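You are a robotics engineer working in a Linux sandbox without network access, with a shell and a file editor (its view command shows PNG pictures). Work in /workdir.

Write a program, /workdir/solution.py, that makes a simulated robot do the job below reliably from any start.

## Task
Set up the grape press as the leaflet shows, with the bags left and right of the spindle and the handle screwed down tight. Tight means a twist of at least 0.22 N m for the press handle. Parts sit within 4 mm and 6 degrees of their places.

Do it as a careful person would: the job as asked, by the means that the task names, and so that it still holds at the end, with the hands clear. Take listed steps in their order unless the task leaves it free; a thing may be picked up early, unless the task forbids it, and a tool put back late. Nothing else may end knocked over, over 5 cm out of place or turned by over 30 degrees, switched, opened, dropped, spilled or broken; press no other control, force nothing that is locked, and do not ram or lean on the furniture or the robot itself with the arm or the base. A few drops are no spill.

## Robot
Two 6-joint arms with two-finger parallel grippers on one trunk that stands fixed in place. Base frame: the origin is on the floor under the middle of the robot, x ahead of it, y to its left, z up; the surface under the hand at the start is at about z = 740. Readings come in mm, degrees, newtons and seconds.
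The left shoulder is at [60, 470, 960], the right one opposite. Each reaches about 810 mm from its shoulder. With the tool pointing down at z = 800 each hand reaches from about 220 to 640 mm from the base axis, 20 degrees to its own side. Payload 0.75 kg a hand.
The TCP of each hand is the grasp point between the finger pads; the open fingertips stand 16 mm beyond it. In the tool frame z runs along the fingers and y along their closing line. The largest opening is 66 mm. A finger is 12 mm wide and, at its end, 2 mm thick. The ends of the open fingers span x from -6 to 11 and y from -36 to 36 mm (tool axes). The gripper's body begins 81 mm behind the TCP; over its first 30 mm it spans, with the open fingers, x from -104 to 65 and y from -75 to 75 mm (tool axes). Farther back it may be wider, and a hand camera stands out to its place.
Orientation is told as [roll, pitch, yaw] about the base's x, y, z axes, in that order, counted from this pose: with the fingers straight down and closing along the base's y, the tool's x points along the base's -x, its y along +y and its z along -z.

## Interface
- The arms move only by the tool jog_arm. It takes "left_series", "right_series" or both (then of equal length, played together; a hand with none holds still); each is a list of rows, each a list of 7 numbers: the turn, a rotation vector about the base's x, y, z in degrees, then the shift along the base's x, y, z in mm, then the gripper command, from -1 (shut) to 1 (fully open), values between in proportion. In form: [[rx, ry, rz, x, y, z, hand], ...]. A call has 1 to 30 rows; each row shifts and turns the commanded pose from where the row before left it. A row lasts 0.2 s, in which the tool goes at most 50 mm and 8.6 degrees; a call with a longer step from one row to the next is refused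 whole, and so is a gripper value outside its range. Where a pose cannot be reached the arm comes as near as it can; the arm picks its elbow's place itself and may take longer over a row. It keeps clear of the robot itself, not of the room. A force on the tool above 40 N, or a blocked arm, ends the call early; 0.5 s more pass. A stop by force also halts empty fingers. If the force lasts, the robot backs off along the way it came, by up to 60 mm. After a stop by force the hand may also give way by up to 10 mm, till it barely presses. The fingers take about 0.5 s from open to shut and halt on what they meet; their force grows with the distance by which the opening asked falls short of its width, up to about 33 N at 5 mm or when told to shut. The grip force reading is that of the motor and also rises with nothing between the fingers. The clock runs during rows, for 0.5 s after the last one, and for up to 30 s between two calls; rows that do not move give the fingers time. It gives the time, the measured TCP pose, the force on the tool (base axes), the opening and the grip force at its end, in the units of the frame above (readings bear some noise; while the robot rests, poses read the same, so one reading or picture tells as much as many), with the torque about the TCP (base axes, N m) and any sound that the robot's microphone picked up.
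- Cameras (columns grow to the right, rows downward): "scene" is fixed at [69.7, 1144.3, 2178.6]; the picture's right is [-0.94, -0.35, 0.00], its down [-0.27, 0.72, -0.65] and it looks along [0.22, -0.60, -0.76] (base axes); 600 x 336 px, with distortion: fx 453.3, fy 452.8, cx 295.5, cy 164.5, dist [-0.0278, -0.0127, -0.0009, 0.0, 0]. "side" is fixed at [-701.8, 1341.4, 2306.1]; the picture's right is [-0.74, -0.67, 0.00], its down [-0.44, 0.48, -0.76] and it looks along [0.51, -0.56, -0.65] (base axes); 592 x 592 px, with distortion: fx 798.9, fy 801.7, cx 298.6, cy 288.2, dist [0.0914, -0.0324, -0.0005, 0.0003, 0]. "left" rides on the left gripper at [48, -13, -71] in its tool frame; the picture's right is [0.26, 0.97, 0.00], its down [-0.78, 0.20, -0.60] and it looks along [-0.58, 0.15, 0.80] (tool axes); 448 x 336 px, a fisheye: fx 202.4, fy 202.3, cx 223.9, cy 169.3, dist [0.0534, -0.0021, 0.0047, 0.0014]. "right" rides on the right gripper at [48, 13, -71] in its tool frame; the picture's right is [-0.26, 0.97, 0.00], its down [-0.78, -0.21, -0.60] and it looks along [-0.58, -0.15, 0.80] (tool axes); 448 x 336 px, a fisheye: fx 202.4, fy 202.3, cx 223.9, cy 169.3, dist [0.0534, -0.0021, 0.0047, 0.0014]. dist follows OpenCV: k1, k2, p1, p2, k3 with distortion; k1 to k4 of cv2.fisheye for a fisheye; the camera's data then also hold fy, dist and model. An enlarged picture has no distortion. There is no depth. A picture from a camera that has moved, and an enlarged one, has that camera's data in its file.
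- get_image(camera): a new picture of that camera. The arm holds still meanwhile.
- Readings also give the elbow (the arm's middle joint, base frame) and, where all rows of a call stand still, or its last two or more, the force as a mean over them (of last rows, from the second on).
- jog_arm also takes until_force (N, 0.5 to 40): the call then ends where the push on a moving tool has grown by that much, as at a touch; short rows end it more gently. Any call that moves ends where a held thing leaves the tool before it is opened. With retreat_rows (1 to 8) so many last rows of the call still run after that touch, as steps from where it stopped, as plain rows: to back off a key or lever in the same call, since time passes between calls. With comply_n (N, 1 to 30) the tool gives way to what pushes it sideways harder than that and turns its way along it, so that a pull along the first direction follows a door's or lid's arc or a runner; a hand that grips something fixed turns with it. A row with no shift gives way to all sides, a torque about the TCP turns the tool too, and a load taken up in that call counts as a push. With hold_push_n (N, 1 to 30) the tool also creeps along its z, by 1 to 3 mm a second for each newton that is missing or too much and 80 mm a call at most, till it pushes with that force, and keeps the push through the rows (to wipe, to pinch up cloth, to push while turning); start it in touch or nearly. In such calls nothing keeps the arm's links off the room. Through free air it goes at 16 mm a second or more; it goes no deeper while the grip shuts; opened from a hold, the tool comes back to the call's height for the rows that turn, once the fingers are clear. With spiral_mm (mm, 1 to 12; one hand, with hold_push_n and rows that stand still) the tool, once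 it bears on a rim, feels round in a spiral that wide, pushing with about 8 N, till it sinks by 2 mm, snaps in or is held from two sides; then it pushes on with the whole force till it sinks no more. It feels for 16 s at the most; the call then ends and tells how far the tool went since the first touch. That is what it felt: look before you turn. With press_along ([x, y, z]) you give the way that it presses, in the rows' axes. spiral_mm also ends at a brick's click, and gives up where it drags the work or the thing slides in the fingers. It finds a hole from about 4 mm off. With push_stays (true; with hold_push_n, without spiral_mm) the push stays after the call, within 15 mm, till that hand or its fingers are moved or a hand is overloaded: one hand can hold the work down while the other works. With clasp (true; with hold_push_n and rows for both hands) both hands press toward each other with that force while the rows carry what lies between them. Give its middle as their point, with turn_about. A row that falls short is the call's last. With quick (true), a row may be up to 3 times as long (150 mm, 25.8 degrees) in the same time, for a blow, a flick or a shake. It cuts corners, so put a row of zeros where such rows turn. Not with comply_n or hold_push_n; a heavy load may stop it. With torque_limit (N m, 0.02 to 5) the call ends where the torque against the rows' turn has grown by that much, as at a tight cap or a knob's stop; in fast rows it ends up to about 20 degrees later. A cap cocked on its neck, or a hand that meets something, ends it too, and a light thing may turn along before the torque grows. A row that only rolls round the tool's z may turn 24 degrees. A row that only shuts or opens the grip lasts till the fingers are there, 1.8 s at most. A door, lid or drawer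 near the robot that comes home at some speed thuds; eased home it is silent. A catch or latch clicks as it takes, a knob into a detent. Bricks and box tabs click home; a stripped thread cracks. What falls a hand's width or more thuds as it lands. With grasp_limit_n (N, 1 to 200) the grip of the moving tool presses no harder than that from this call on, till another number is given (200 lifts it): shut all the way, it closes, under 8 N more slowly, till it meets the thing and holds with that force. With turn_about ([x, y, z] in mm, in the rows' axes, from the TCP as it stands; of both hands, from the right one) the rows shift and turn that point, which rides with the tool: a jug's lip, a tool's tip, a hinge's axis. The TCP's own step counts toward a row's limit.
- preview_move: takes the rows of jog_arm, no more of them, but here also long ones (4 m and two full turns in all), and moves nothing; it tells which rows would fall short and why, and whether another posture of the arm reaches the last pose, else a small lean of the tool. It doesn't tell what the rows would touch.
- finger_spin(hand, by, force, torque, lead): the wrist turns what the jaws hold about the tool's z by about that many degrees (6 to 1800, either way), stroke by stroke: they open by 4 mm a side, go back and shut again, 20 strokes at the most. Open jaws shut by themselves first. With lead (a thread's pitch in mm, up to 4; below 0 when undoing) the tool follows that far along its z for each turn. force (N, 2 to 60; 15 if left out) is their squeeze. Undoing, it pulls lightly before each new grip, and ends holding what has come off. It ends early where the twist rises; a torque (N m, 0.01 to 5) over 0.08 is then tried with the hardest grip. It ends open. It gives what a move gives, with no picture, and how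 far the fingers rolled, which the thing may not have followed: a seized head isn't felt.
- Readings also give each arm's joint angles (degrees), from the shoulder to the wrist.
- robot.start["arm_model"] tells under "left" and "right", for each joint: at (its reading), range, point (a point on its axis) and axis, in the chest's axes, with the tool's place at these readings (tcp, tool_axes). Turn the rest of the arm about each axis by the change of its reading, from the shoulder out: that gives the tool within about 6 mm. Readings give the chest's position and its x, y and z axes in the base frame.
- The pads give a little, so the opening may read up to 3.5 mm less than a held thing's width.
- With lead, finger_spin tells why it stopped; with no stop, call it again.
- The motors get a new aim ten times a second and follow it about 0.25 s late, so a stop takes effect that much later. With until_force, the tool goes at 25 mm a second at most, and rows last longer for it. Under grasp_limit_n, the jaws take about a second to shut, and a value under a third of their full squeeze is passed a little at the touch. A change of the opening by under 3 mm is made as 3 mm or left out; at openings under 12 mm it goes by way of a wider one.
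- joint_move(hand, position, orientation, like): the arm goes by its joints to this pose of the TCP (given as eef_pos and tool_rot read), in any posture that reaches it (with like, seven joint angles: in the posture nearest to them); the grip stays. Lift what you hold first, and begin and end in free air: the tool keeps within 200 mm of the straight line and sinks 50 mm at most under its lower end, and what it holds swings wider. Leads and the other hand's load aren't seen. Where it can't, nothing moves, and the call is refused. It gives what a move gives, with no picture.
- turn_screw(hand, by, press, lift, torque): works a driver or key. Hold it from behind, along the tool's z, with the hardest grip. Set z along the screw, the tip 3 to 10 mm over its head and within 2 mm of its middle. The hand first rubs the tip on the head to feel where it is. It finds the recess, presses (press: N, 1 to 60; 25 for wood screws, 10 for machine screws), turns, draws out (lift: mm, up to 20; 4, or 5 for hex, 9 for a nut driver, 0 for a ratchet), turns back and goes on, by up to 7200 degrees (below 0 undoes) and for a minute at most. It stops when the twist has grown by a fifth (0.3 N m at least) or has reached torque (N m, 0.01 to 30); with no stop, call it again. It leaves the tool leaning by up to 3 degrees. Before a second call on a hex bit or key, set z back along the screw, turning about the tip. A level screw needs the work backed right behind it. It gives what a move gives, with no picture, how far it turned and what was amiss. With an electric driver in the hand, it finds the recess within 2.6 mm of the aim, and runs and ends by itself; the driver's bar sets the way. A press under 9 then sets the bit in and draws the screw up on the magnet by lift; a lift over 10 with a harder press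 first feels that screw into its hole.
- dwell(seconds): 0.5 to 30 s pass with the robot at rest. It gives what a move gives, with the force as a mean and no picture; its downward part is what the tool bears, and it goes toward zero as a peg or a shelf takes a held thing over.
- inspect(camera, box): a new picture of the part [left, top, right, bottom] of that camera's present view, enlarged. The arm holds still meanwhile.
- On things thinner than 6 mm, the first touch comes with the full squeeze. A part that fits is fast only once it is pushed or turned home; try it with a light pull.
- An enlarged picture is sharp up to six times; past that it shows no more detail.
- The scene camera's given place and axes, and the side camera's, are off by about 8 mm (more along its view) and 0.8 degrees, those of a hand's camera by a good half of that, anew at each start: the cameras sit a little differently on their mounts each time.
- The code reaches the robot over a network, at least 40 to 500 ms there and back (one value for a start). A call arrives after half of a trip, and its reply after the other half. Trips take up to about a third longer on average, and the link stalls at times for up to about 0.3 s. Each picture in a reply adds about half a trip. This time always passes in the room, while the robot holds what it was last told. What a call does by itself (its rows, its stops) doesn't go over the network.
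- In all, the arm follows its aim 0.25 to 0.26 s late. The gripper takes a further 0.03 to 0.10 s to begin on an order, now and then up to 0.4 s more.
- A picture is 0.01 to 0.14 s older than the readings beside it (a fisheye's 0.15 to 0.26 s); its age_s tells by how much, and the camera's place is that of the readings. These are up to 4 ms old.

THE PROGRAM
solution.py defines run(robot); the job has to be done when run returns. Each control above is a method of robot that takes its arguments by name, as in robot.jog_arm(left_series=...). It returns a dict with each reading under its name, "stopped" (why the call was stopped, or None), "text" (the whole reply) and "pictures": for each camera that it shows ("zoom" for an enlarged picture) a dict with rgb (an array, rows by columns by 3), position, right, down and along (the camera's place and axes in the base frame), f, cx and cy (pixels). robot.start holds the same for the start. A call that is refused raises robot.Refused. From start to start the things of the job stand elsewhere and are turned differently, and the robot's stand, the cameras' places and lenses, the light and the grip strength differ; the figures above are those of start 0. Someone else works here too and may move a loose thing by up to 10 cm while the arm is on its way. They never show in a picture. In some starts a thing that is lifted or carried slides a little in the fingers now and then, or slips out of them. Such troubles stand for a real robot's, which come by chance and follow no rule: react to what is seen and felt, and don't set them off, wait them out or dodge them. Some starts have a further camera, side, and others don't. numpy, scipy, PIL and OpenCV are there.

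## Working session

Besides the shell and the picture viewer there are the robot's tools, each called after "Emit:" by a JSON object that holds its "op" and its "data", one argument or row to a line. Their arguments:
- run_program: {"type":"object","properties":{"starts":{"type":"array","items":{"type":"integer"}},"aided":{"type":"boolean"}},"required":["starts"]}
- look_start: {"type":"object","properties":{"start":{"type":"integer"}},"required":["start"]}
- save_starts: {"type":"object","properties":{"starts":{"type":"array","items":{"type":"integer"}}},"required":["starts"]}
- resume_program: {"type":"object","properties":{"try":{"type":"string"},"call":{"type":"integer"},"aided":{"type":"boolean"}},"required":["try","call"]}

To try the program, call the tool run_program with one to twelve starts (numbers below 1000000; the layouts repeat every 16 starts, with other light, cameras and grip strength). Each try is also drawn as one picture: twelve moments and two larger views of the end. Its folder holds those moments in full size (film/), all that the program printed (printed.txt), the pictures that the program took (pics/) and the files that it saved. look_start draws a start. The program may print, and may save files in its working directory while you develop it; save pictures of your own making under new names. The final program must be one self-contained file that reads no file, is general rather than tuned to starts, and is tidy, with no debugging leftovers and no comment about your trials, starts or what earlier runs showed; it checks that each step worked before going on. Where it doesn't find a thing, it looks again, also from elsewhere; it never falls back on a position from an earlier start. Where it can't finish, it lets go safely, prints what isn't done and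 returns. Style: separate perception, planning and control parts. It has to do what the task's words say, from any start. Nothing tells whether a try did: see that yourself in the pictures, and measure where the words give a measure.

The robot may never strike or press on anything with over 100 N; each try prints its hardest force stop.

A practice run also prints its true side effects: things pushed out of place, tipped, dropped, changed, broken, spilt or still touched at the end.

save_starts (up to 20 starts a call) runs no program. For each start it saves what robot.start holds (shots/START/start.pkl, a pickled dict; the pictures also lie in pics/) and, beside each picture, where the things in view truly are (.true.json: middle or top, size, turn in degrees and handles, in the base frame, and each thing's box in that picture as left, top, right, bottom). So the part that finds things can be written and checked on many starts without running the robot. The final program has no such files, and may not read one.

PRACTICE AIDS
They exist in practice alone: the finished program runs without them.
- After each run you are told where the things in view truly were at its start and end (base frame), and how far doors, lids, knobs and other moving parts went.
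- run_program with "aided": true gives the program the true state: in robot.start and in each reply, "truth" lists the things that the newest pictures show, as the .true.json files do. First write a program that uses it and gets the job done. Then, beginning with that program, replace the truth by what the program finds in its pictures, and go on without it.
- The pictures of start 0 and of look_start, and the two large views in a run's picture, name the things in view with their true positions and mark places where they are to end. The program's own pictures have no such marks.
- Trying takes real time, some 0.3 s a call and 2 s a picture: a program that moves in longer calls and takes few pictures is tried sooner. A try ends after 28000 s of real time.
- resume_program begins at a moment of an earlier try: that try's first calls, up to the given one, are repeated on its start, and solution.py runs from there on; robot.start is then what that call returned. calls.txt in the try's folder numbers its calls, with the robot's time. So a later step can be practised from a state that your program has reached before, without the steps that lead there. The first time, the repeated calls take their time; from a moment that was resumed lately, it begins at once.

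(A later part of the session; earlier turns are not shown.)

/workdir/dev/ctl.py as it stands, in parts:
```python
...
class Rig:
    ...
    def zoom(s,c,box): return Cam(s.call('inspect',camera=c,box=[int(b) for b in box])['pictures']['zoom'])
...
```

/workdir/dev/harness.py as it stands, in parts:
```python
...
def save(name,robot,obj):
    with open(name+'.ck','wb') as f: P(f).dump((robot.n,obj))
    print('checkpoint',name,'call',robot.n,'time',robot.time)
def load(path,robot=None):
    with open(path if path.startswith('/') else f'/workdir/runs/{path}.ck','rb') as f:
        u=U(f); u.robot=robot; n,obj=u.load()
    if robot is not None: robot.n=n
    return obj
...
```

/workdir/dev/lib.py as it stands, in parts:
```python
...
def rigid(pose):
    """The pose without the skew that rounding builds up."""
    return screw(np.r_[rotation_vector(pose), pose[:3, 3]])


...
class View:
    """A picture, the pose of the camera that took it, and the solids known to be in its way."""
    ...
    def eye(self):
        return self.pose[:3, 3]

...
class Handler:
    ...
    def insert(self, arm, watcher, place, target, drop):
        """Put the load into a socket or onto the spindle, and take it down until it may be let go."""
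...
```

View /tmp/base_diff.png

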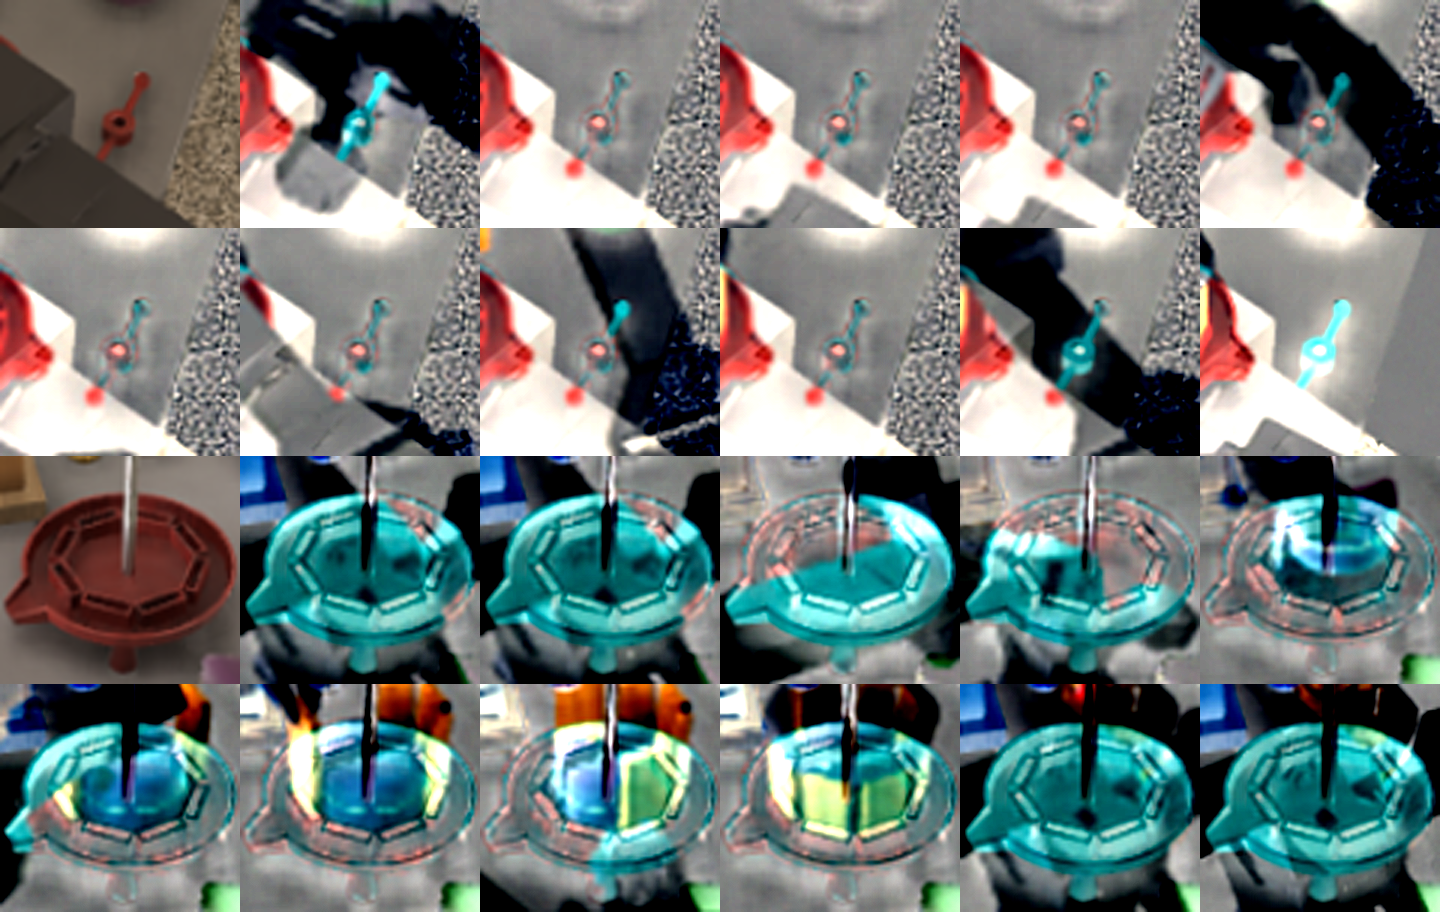

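```bash
cd /workdir; cat > /tmp/b3.py <<'E'
import sys; sys.path.insert(0,'/workdir/dev')
from exp import *
import glob, json
from PIL import Image
def view(f):
    d=json.load(open(f[:-4]+'.json')); d=d.get('camera',d) if isinstance(d.get('camera'),dict) else d
    d['rgb']=np.array(Image.open(f).convert('RGB')); P=np.eye(4); P[:3,:3]=np.array([d['right'],d['down'],d['along']]).T; P[:3,3]=d['position']
    return View(d,rigid(P))
for run in ('058_start187','058_start179'):
    fs=sorted(glob.glob(f'runs/{run}/pics/*zoom.png'),key=lambda f:int(os.path.basename(f).split('_')[0]))[-64:][::2]
    rows=[]
    for f in fs:
        v=view(f); rows.append((f,v))
    last=rows[-1][1]
    print(run,[(os.path.basename(f)[:4],v.eye.round().astype(int).tolist()) for f,v in rows[-26:]])
    ims=[cv2.resize(v.rgb,(300,240)) for f,v in rows[-24:]]
    Image.fromarray(np.vstack([np.hstack(ims[i:i+6]) for i in range(0,24,6)])).save(f'/tmp/wind_{run[-3:]}.png')
E
python3 /tmp/b3.py
```

```text
058_start187 [('1198', [486, 53, 986]), ('1201', [492, -185, 1028]), ('1208', [342, -63, 821]), ('1226', [482, -47, 1020]), ('1229', [455, 177, 1038]), ('1235', [482, -47, 1009]), ('1238', [454, 177, 1039]), ('1249', [482, -47, 1016]), ('1252', [454, 177, 1041]), ('1260', [444, -7, 1082]), ('1270', [456, -14, 1071]), ('1280', [458, -16, 1070]), ('1289', [457, -16, 1069]), ('1298', [458, -15, 1068]), ('1307', [457, -16, 1067]), ('1317', [458, -16, 1065]), ('1326', [456, -16, 1063]), ('1333', [430, 20, 1042]), ('1340', [442, 87, 1019]), ('1379', [451, -12, 1060]), ('1403', [428, 19, 1055]), ('1422', [427, 20, 1054]), ('1442', [425, 22, 1051]), ('1461', [425, 21, 1052]), ('1481', [426, 23, 1051]), ('1494', [429, 17, 1042])]
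058_start179 [('1073', [480, 41, 972]), ('1076', [498, -195, 1037]), ('1083', [571, 441, 811]), ('1096', [488, 58, 1024]), ('1099', [498, -195, 1037]), ('1106', [487, 59, 1003]), ('1109', [498, -195, 1037]), ('1121', [486, 60, 978]), ('1124', [498, -195, 1037]), ('1130', [352, -146, 815]), ('1146', [474, -37, 1015]), ('1149', [464, 185, 1044]), ('1156', [474, -38, 1007]), ('1159', [464, 185, 1045]), ('1171', [477, -39, 1009]), ('1174', [464, 185, 1046]), ('1183', [440, 7, 1079]), ('1192', [461, -10, 1075]), ('1202', [461, -10, 1070]), ('1211', [460, -10, 1070]), ('1223', [462, -12, 1070]), ('1232', [462, -9, 1067]), ('1241', [460, -8, 1065]), ('1250', [461, -10, 1064]), ('1302', [456, -6, 1062]), ('1324', [432, 31, 1038])]
```

View /tmp/wind_187.png

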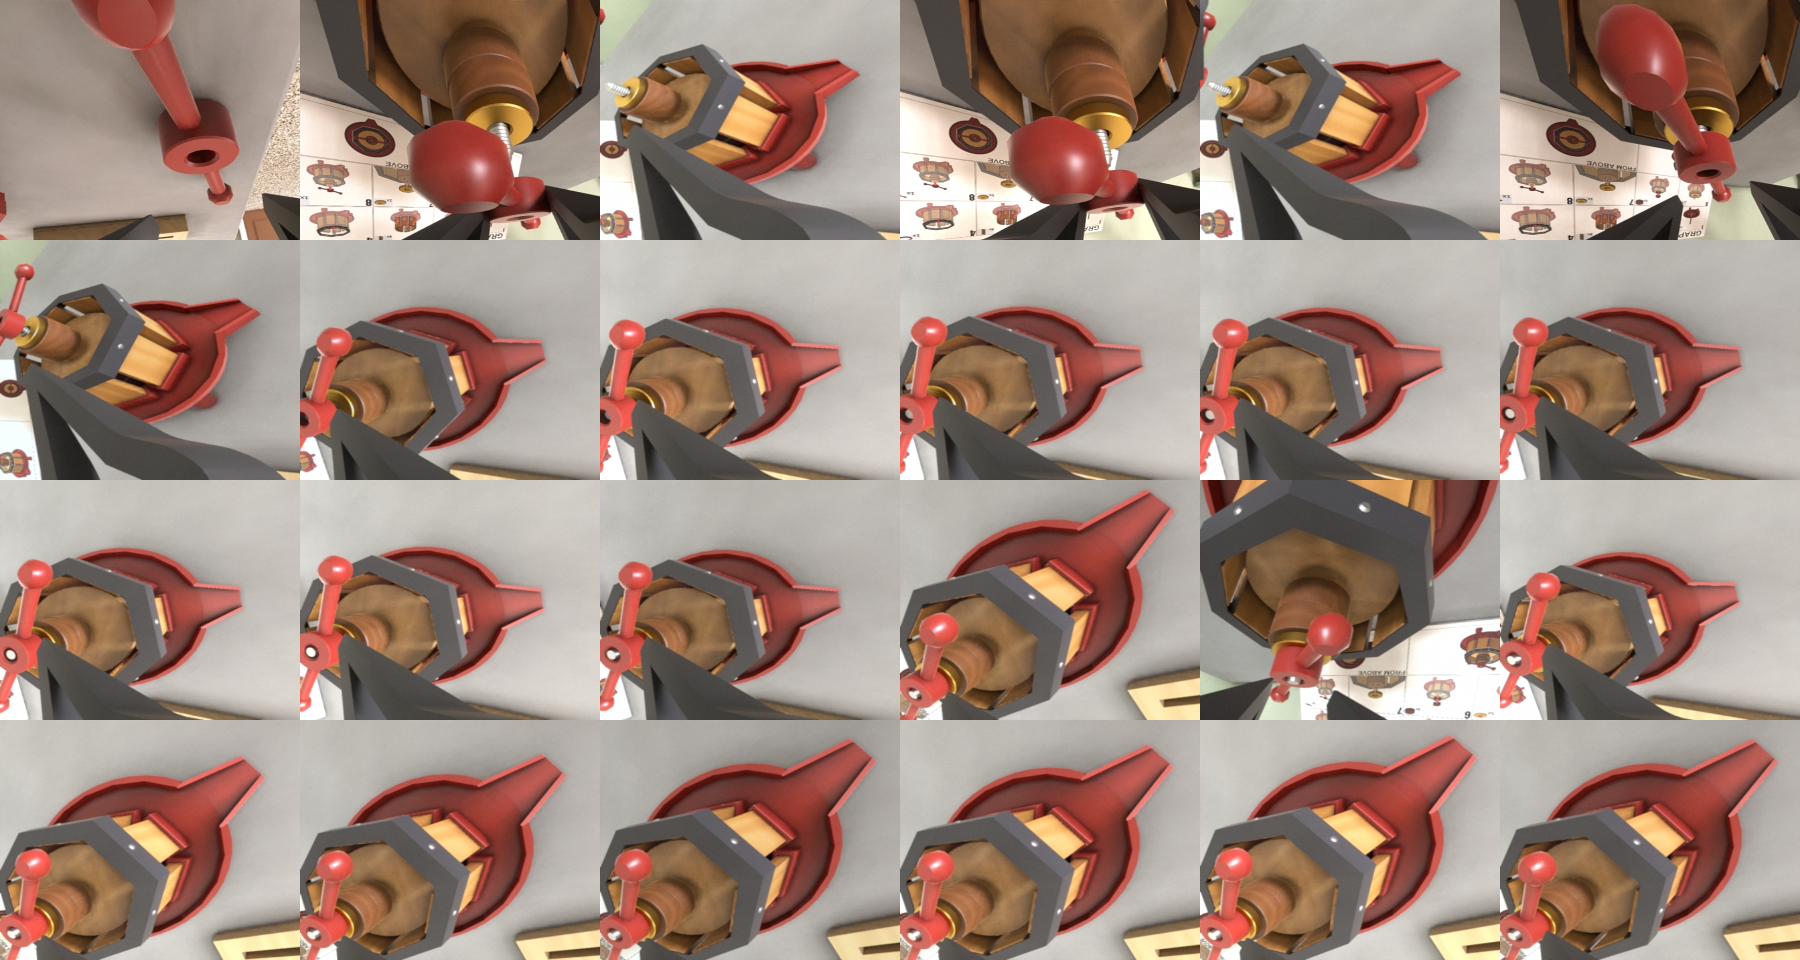

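```bash
cd /workdir && cmp solution.py dev/final_058.py && echo same && wc -l solution.py && python3 -m py_compile solution.py && echo compiles && grep -nE "open\(|truth|imwrite|np\.save|pickle|\.json" solution.py | head; grep -nE "^(import|from) " solution.py; ls
```

```text
same
2436 solution.py
compiles
6:import functools
7:import itertools
9:import cv2
10:import numpy as np
11:from scipy.spatial import ConvexHull
12:from scipy.spatial.transform import Rotation
__pycache__
dev
pics
runs
shots
solution.py
src
start0
view
```

```bash
cd /workdir && ls -d runs/* | tail -14; d=$(ls -d runs/058* | head -1); ls $d | head -20; for p in $(find runs -path '*058*' -name printed.txt | sort); do echo "== $p"; tail -n 12 $p | cut -c1-170; done
```

```text
runs/057_start175
runs/058_start176
runs/058_start177
runs/058_start178
runs/058_start179
runs/058_start180
runs/058_start181
runs/058_start182
runs/058_start183
runs/058_start184
runs/058_start185
runs/058_start186
runs/058_start187
runs/059_start179
calls.txt
film
film.png
pics
printed.txt
solution.py
== runs/058_start176/printed.txt
The stave sits 0.7 mm and 0.3 degrees from its place.
The stave sits 0.5 mm and 0.2 degrees from its place.
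The stave sits 0.6 mm and 0.2 degrees from its place.
The stave sits 0.4 mm and 0.2 degrees from its place.
The hoop sits 1.4 mm and 0.4 degrees from its place.
The board sits 0.8 mm and 0.1 degrees from its place.
The spacer sits 1.2 mm and 0.1 degrees from its place.
The spacer sits 1.4 mm and 0.1 degrees from its place.
The washer sits 0.9 mm and 0.1 degrees from its place.
The handle sits 1.1 mm and 0.3 degrees from its place.
The handle is tight: it took a twist of 0.42 N m.
The press is set up.
== runs/058_start177/printed.txt
The stave sits 0.6 mm and 0.2 degrees from its place.
The stave sits 0.4 mm and 0.1 degrees from its place.
The stave sits 0.3 mm and 0.4 degrees from its place.
The stave sits 0.4 mm and 0.1 degrees from its place.
The hoop sits 1.0 mm and 0.4 degrees from its place.
The board sits 1.0 mm and 0.2 degrees from its place.
The spacer sits 0.9 mm and 0.1 degrees from its place.
The spacer sits 0.7 mm and 0.1 degrees from its place.
The washer sits 0.3 mm and 0.1 degrees from its place.
The handle sits 0.7 mm and 0.5 degrees from its place.
The handle is tight: it took a twist of 0.61 N m.
The press is set up.
== runs/058_start178/printed.txt
The stave sits 0.5 mm and 0.2 degrees from its place.
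The stave sits 1.3 mm and 0.2 degrees from its place.
The hoop sits 2.7 mm and 0.5 degrees from its place.
The board sits 0.6 mm and 0.0 degrees from its place.
The spacer sits 1.5 mm and 0.2 degrees from its place.
The spacer sits 0.8 mm and 0.1 degrees from its place.
Trouble: the left arm stopped in row 5 (left hand): the held thing left the tool; the commanded pose is now the measured one.
The washer sits 1.4 mm and 0.1 degrees from its place.
Trouble: the handle is not where it was.
The handle sits 0.9 mm and 0.5 degrees from its place.
The handle is tight: it took a twist of 0.58 N m.
The press is set up.
== runs/058_start179/printed.txt
The stave sits 0.2 mm and 0.2 degrees from its place.
The stave sits 0.7 mm and 0.3 degrees from its place.
The stave sits 0.4 mm and 0.1 degrees from its place.
The stave sits 1.2 mm and 0.5 degrees from its place.
The hoop sits 2.7 mm and 0.4 degrees from its place.
The board sits 0.9 mm and 0.1 degrees from its place.
The spacer sits 1.0 mm and 0.1 degrees from its place.
The spacer sits 1.5 mm and 0.1 degrees from its place.
The washer sits 0.5 mm and 0.0 degrees from its place.
The handle sits 0.9 mm and 0.2 degrees from its place.
The handle is tight: it took a twist of 0.48 N m.
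The press is set up.
== runs/058_start180/printed.txt
The stave sits 0.7 mm and 0.2 degrees from its place.
The stave sits 0.7 mm and 0.4 degrees from its place.
The stave sits 0.8 mm and 0.2 degrees from its place.
The hoop sits 2.1 mm and 0.2 degrees from its place.
The board sits 1.1 mm and 0.0 degrees from its place.
The spacer sits 1.6 mm and 0.2 degrees from its place.
Trouble: the left arm stopped in row 3 (left hand): the force on the tool passed its limit at 40 N (the readings are from after the stop); the commanded pose is now the m
The spacer sits 1.3 mm and 0.2 degrees from its place.
The washer sits 1.0 mm and 0.2 degrees from its place.
The handle sits 0.7 mm and 0.3 degrees from its place.
The handle is tight: it took a twist of 0.58 N m.
The press is set up.
== runs/058_start181/printed.txt
The stave sits 0.5 mm and 0.2 degrees from its place.
The stave sits 0.6 mm and 0.3 degrees from its place.
The stave sits 0.6 mm and 0.2 degrees from its place.
The stave sits 0.4 mm and 0.2 degrees from its place.
The hoop sits 1.3 mm and 0.6 degrees from its place.
The board sits 0.7 mm and 0.1 degrees from its place.
The spacer sits 0.9 mm and 0.1 degrees from its place.
The spacer sits 1.2 mm and 0.1 degrees from its place.
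The washer sits 0.6 mm and 0.1 degrees from its place.
The handle sits 0.7 mm and 0.2 degrees from its place.
The handle is tight: it took a twist of 0.65 N m.
The press is set up.
== runs/058_start182/printed.txt
The stave sits 0.9 mm and 0.1 degrees from its place.
The stave sits 0.6 mm and 0.2 degrees from its place.
The stave sits 0.7 mm and 0.1 degrees from its place.
The stave sits 1.1 mm and 0.0 degrees from its place.
The hoop sits 0.8 mm and 0.8 degrees from its place.
The board sits 0.3 mm and 0.0 degrees from its place.
The spacer sits 0.9 mm and 0.0 degrees from its place.
The spacer sits 1.1 mm and 0.1 degrees from its place.
The washer sits 0.6 mm and 0.1 degrees from its place.
The handle sits 0.6 mm and 0.4 degrees from its place.
The handle is tight: it took a twist of 0.42 N m.
The press is set up.
== runs/058_start183/printed.txt
The stave sits 0.3 mm and 0.3 degrees from its place.
The stave sits 0.5 mm and 0.1 degrees from its place.
The stave sits 1.0 mm and 0.2 degrees from its place.
The stave sits 0.7 mm and 0.1 degrees from its place.
The hoop sits 1.5 mm and 0.4 degrees from its place.
The board sits 1.0 mm and 0.1 degrees from its place.
The spacer sits 0.9 mm and 0.2 degrees from its place.
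The spacer sits 0.9 mm and 0.1 degrees from its place.
The washer sits 0.3 mm and 0.1 degrees from its place.
The handle sits 0.7 mm and 0.3 degrees from its place.
The handle is tight: it took a twist of 0.43 N m.
The press is set up.
== runs/058_start184/printed.txt
The stave sits 0.6 mm and 0.2 degrees from its place.
The stave sits 0.4 mm and 0.1 degrees from its place.
The stave sits 0.6 mm and 0.3 degrees from its place.
The hoop sits 2.2 mm and 0.3 degrees from its place.
The board sits 0.7 mm and 0.0 degrees from its place.
The spacer sits 0.7 mm and 0.3 degrees from its place.
The spacer sits 0.9 mm and 0.2 degrees from its place.
Trouble: the left arm stopped in row 1 (left hand): the force on the tool passed its limit at 40 N (the readings are from after the stop); the commanded pose is now the m
The washer sits 0.5 mm and 0.2 degrees from its place.
The handle sits 0.5 mm and 0.4 degrees from its place.
The handle is tight: it took a twist of 0.53 N m.
The press is set up.
== runs/058_start185/printed.txt
The stave sits 0.5 mm and 0.3 degrees from its place.
The stave sits 0.5 mm and 0.4 degrees from its place.
Trouble: the hoop is not seen in the hand.
Trouble: the hoop has slid in the fingers.
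The hoop sits 1.3 mm and 0.5 degrees from its place.
The board sits 0.8 mm and 0.2 degrees from its place.
The spacer sits 0.8 mm and 0.0 degrees from its place.
The spacer sits 1.0 mm and 0.3 degrees from its place.
The washer sits 0.6 mm and 0.3 degrees from its place.
The handle sits 1.0 mm and 0.6 degrees from its place.
The handle is tight: it took a twist of 0.57 N m.
The press is set up.
== runs/058_start186/printed.txt
The stave sits 0.6 mm and 0.2 degrees from its place.
The stave sits 0.2 mm and 0.1 degrees from its place.
The stave sits 0.5 mm and 0.2 degrees from its place.
The stave sits 0.7 mm and 0.2 degrees from its place.
The hoop sits 1.6 mm and 0.4 degrees from its place.
The board sits 1.0 mm and 0.1 degrees from its place.
The spacer sits 1.4 mm and 0.1 degrees from its place.
The spacer sits 0.7 mm and 0.2 degrees from its place.
The washer sits 1.0 mm and 0.2 degrees from its place.
The handle sits 0.3 mm and 0.5 degrees from its place.
The handle is tight: it took a twist of 0.54 N m.
The press is set up.
== runs/058_start187/printed.txt
The board sits 1.1 mm and 0.1 degrees from its place.
The spacer sits 0.8 mm and 0.1 degrees from its place.
The spacer sits 1.0 mm and 0.2 degrees from its place.
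The washer sits 0.4 mm and 0.1 degrees from its place.
The handle sits 0.6 mm and 0.6 degrees from its place.
Trouble: the left arm stopped in row 2 (left hand): the held thing left the tool; the commanded pose is now the measured one.
Trouble: the left arm stopped in row 2 (left hand): the held thing left the tool; the commanded pose is now the measured one.
Trouble: the left arm stopped in row 1 (left hand): the held thing left the tool; the commanded pose is now the measured one.
Trouble: the left arm stopped in row 2 (left hand): the held thing left the tool; the commanded pose is now the measured one.
Trouble: the left arm stopped in row 2 (left hand): the held thing left the tool; the commanded pose is now the measured one.
The handle is tight: it took a twist of 0.44 N m.
The press is set up.
```

```bash
cd /workdir && ls -la runs/059_start179 && cat runs/059_start179/printed.txt | head -20; wc -l runs/059_start179/calls.txt; tail -3 runs/059_start179/calls.txt | cut -c1-200; cmp runs/059_start179/solution.py solution.py; wc -l runs/059_start179/solution.py; cmp runs/058_start176/solution.py solution.py && echo "058 == solution"
```

```text
total 12
drwxr-xr-x   3 agent agent 4096 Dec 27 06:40 .
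drwxr-xr-x 198 agent agent 4096 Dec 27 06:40 ..
drwxr-xr-x   2 agent agent 4096 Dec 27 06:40 pics
058 == solution
cat: runs/059_start179/printed.txt: No such file or directory
wc: runs/059_start179/calls.txt: No such file or directory
tail: cannot open 'runs/059_start179/calls.txt' for reading: No such file or directory
cmp: runs/059_start179/solution.py: No such file or directory
wc: runs/059_start179/solution.py: No such file or directory
```

```bash
cd /workdir && ls -la runs/059_start179/pics | head
```

```text
total 1368
drwxr-xr-x 2 agent agent   4096 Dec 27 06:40 .
drwxr-xr-x 3 agent agent   4096 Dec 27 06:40 ..
-rw-r--r-- 1 agent agent    271 Jan  1  1970 000_left.json
-rw-r--r-- 1 agent agent 219927 Jan  1  1970 000_left.png
-rw-r--r-- 1 agent agent    274 Jan  1  1970 000_right.json
-rw-r--r-- 1 agent agent 266544 Jan  1  1970 000_right.png
-rw-r--r-- 1 agent agent    274 Jan  1  1970 000_scene.json
-rw-r--r-- 1 agent agent 323311 Jan  1  1970 000_scene.png
-rw-r--r-- 1 agent agent    274 Jan  1  1970 000_side.json
```

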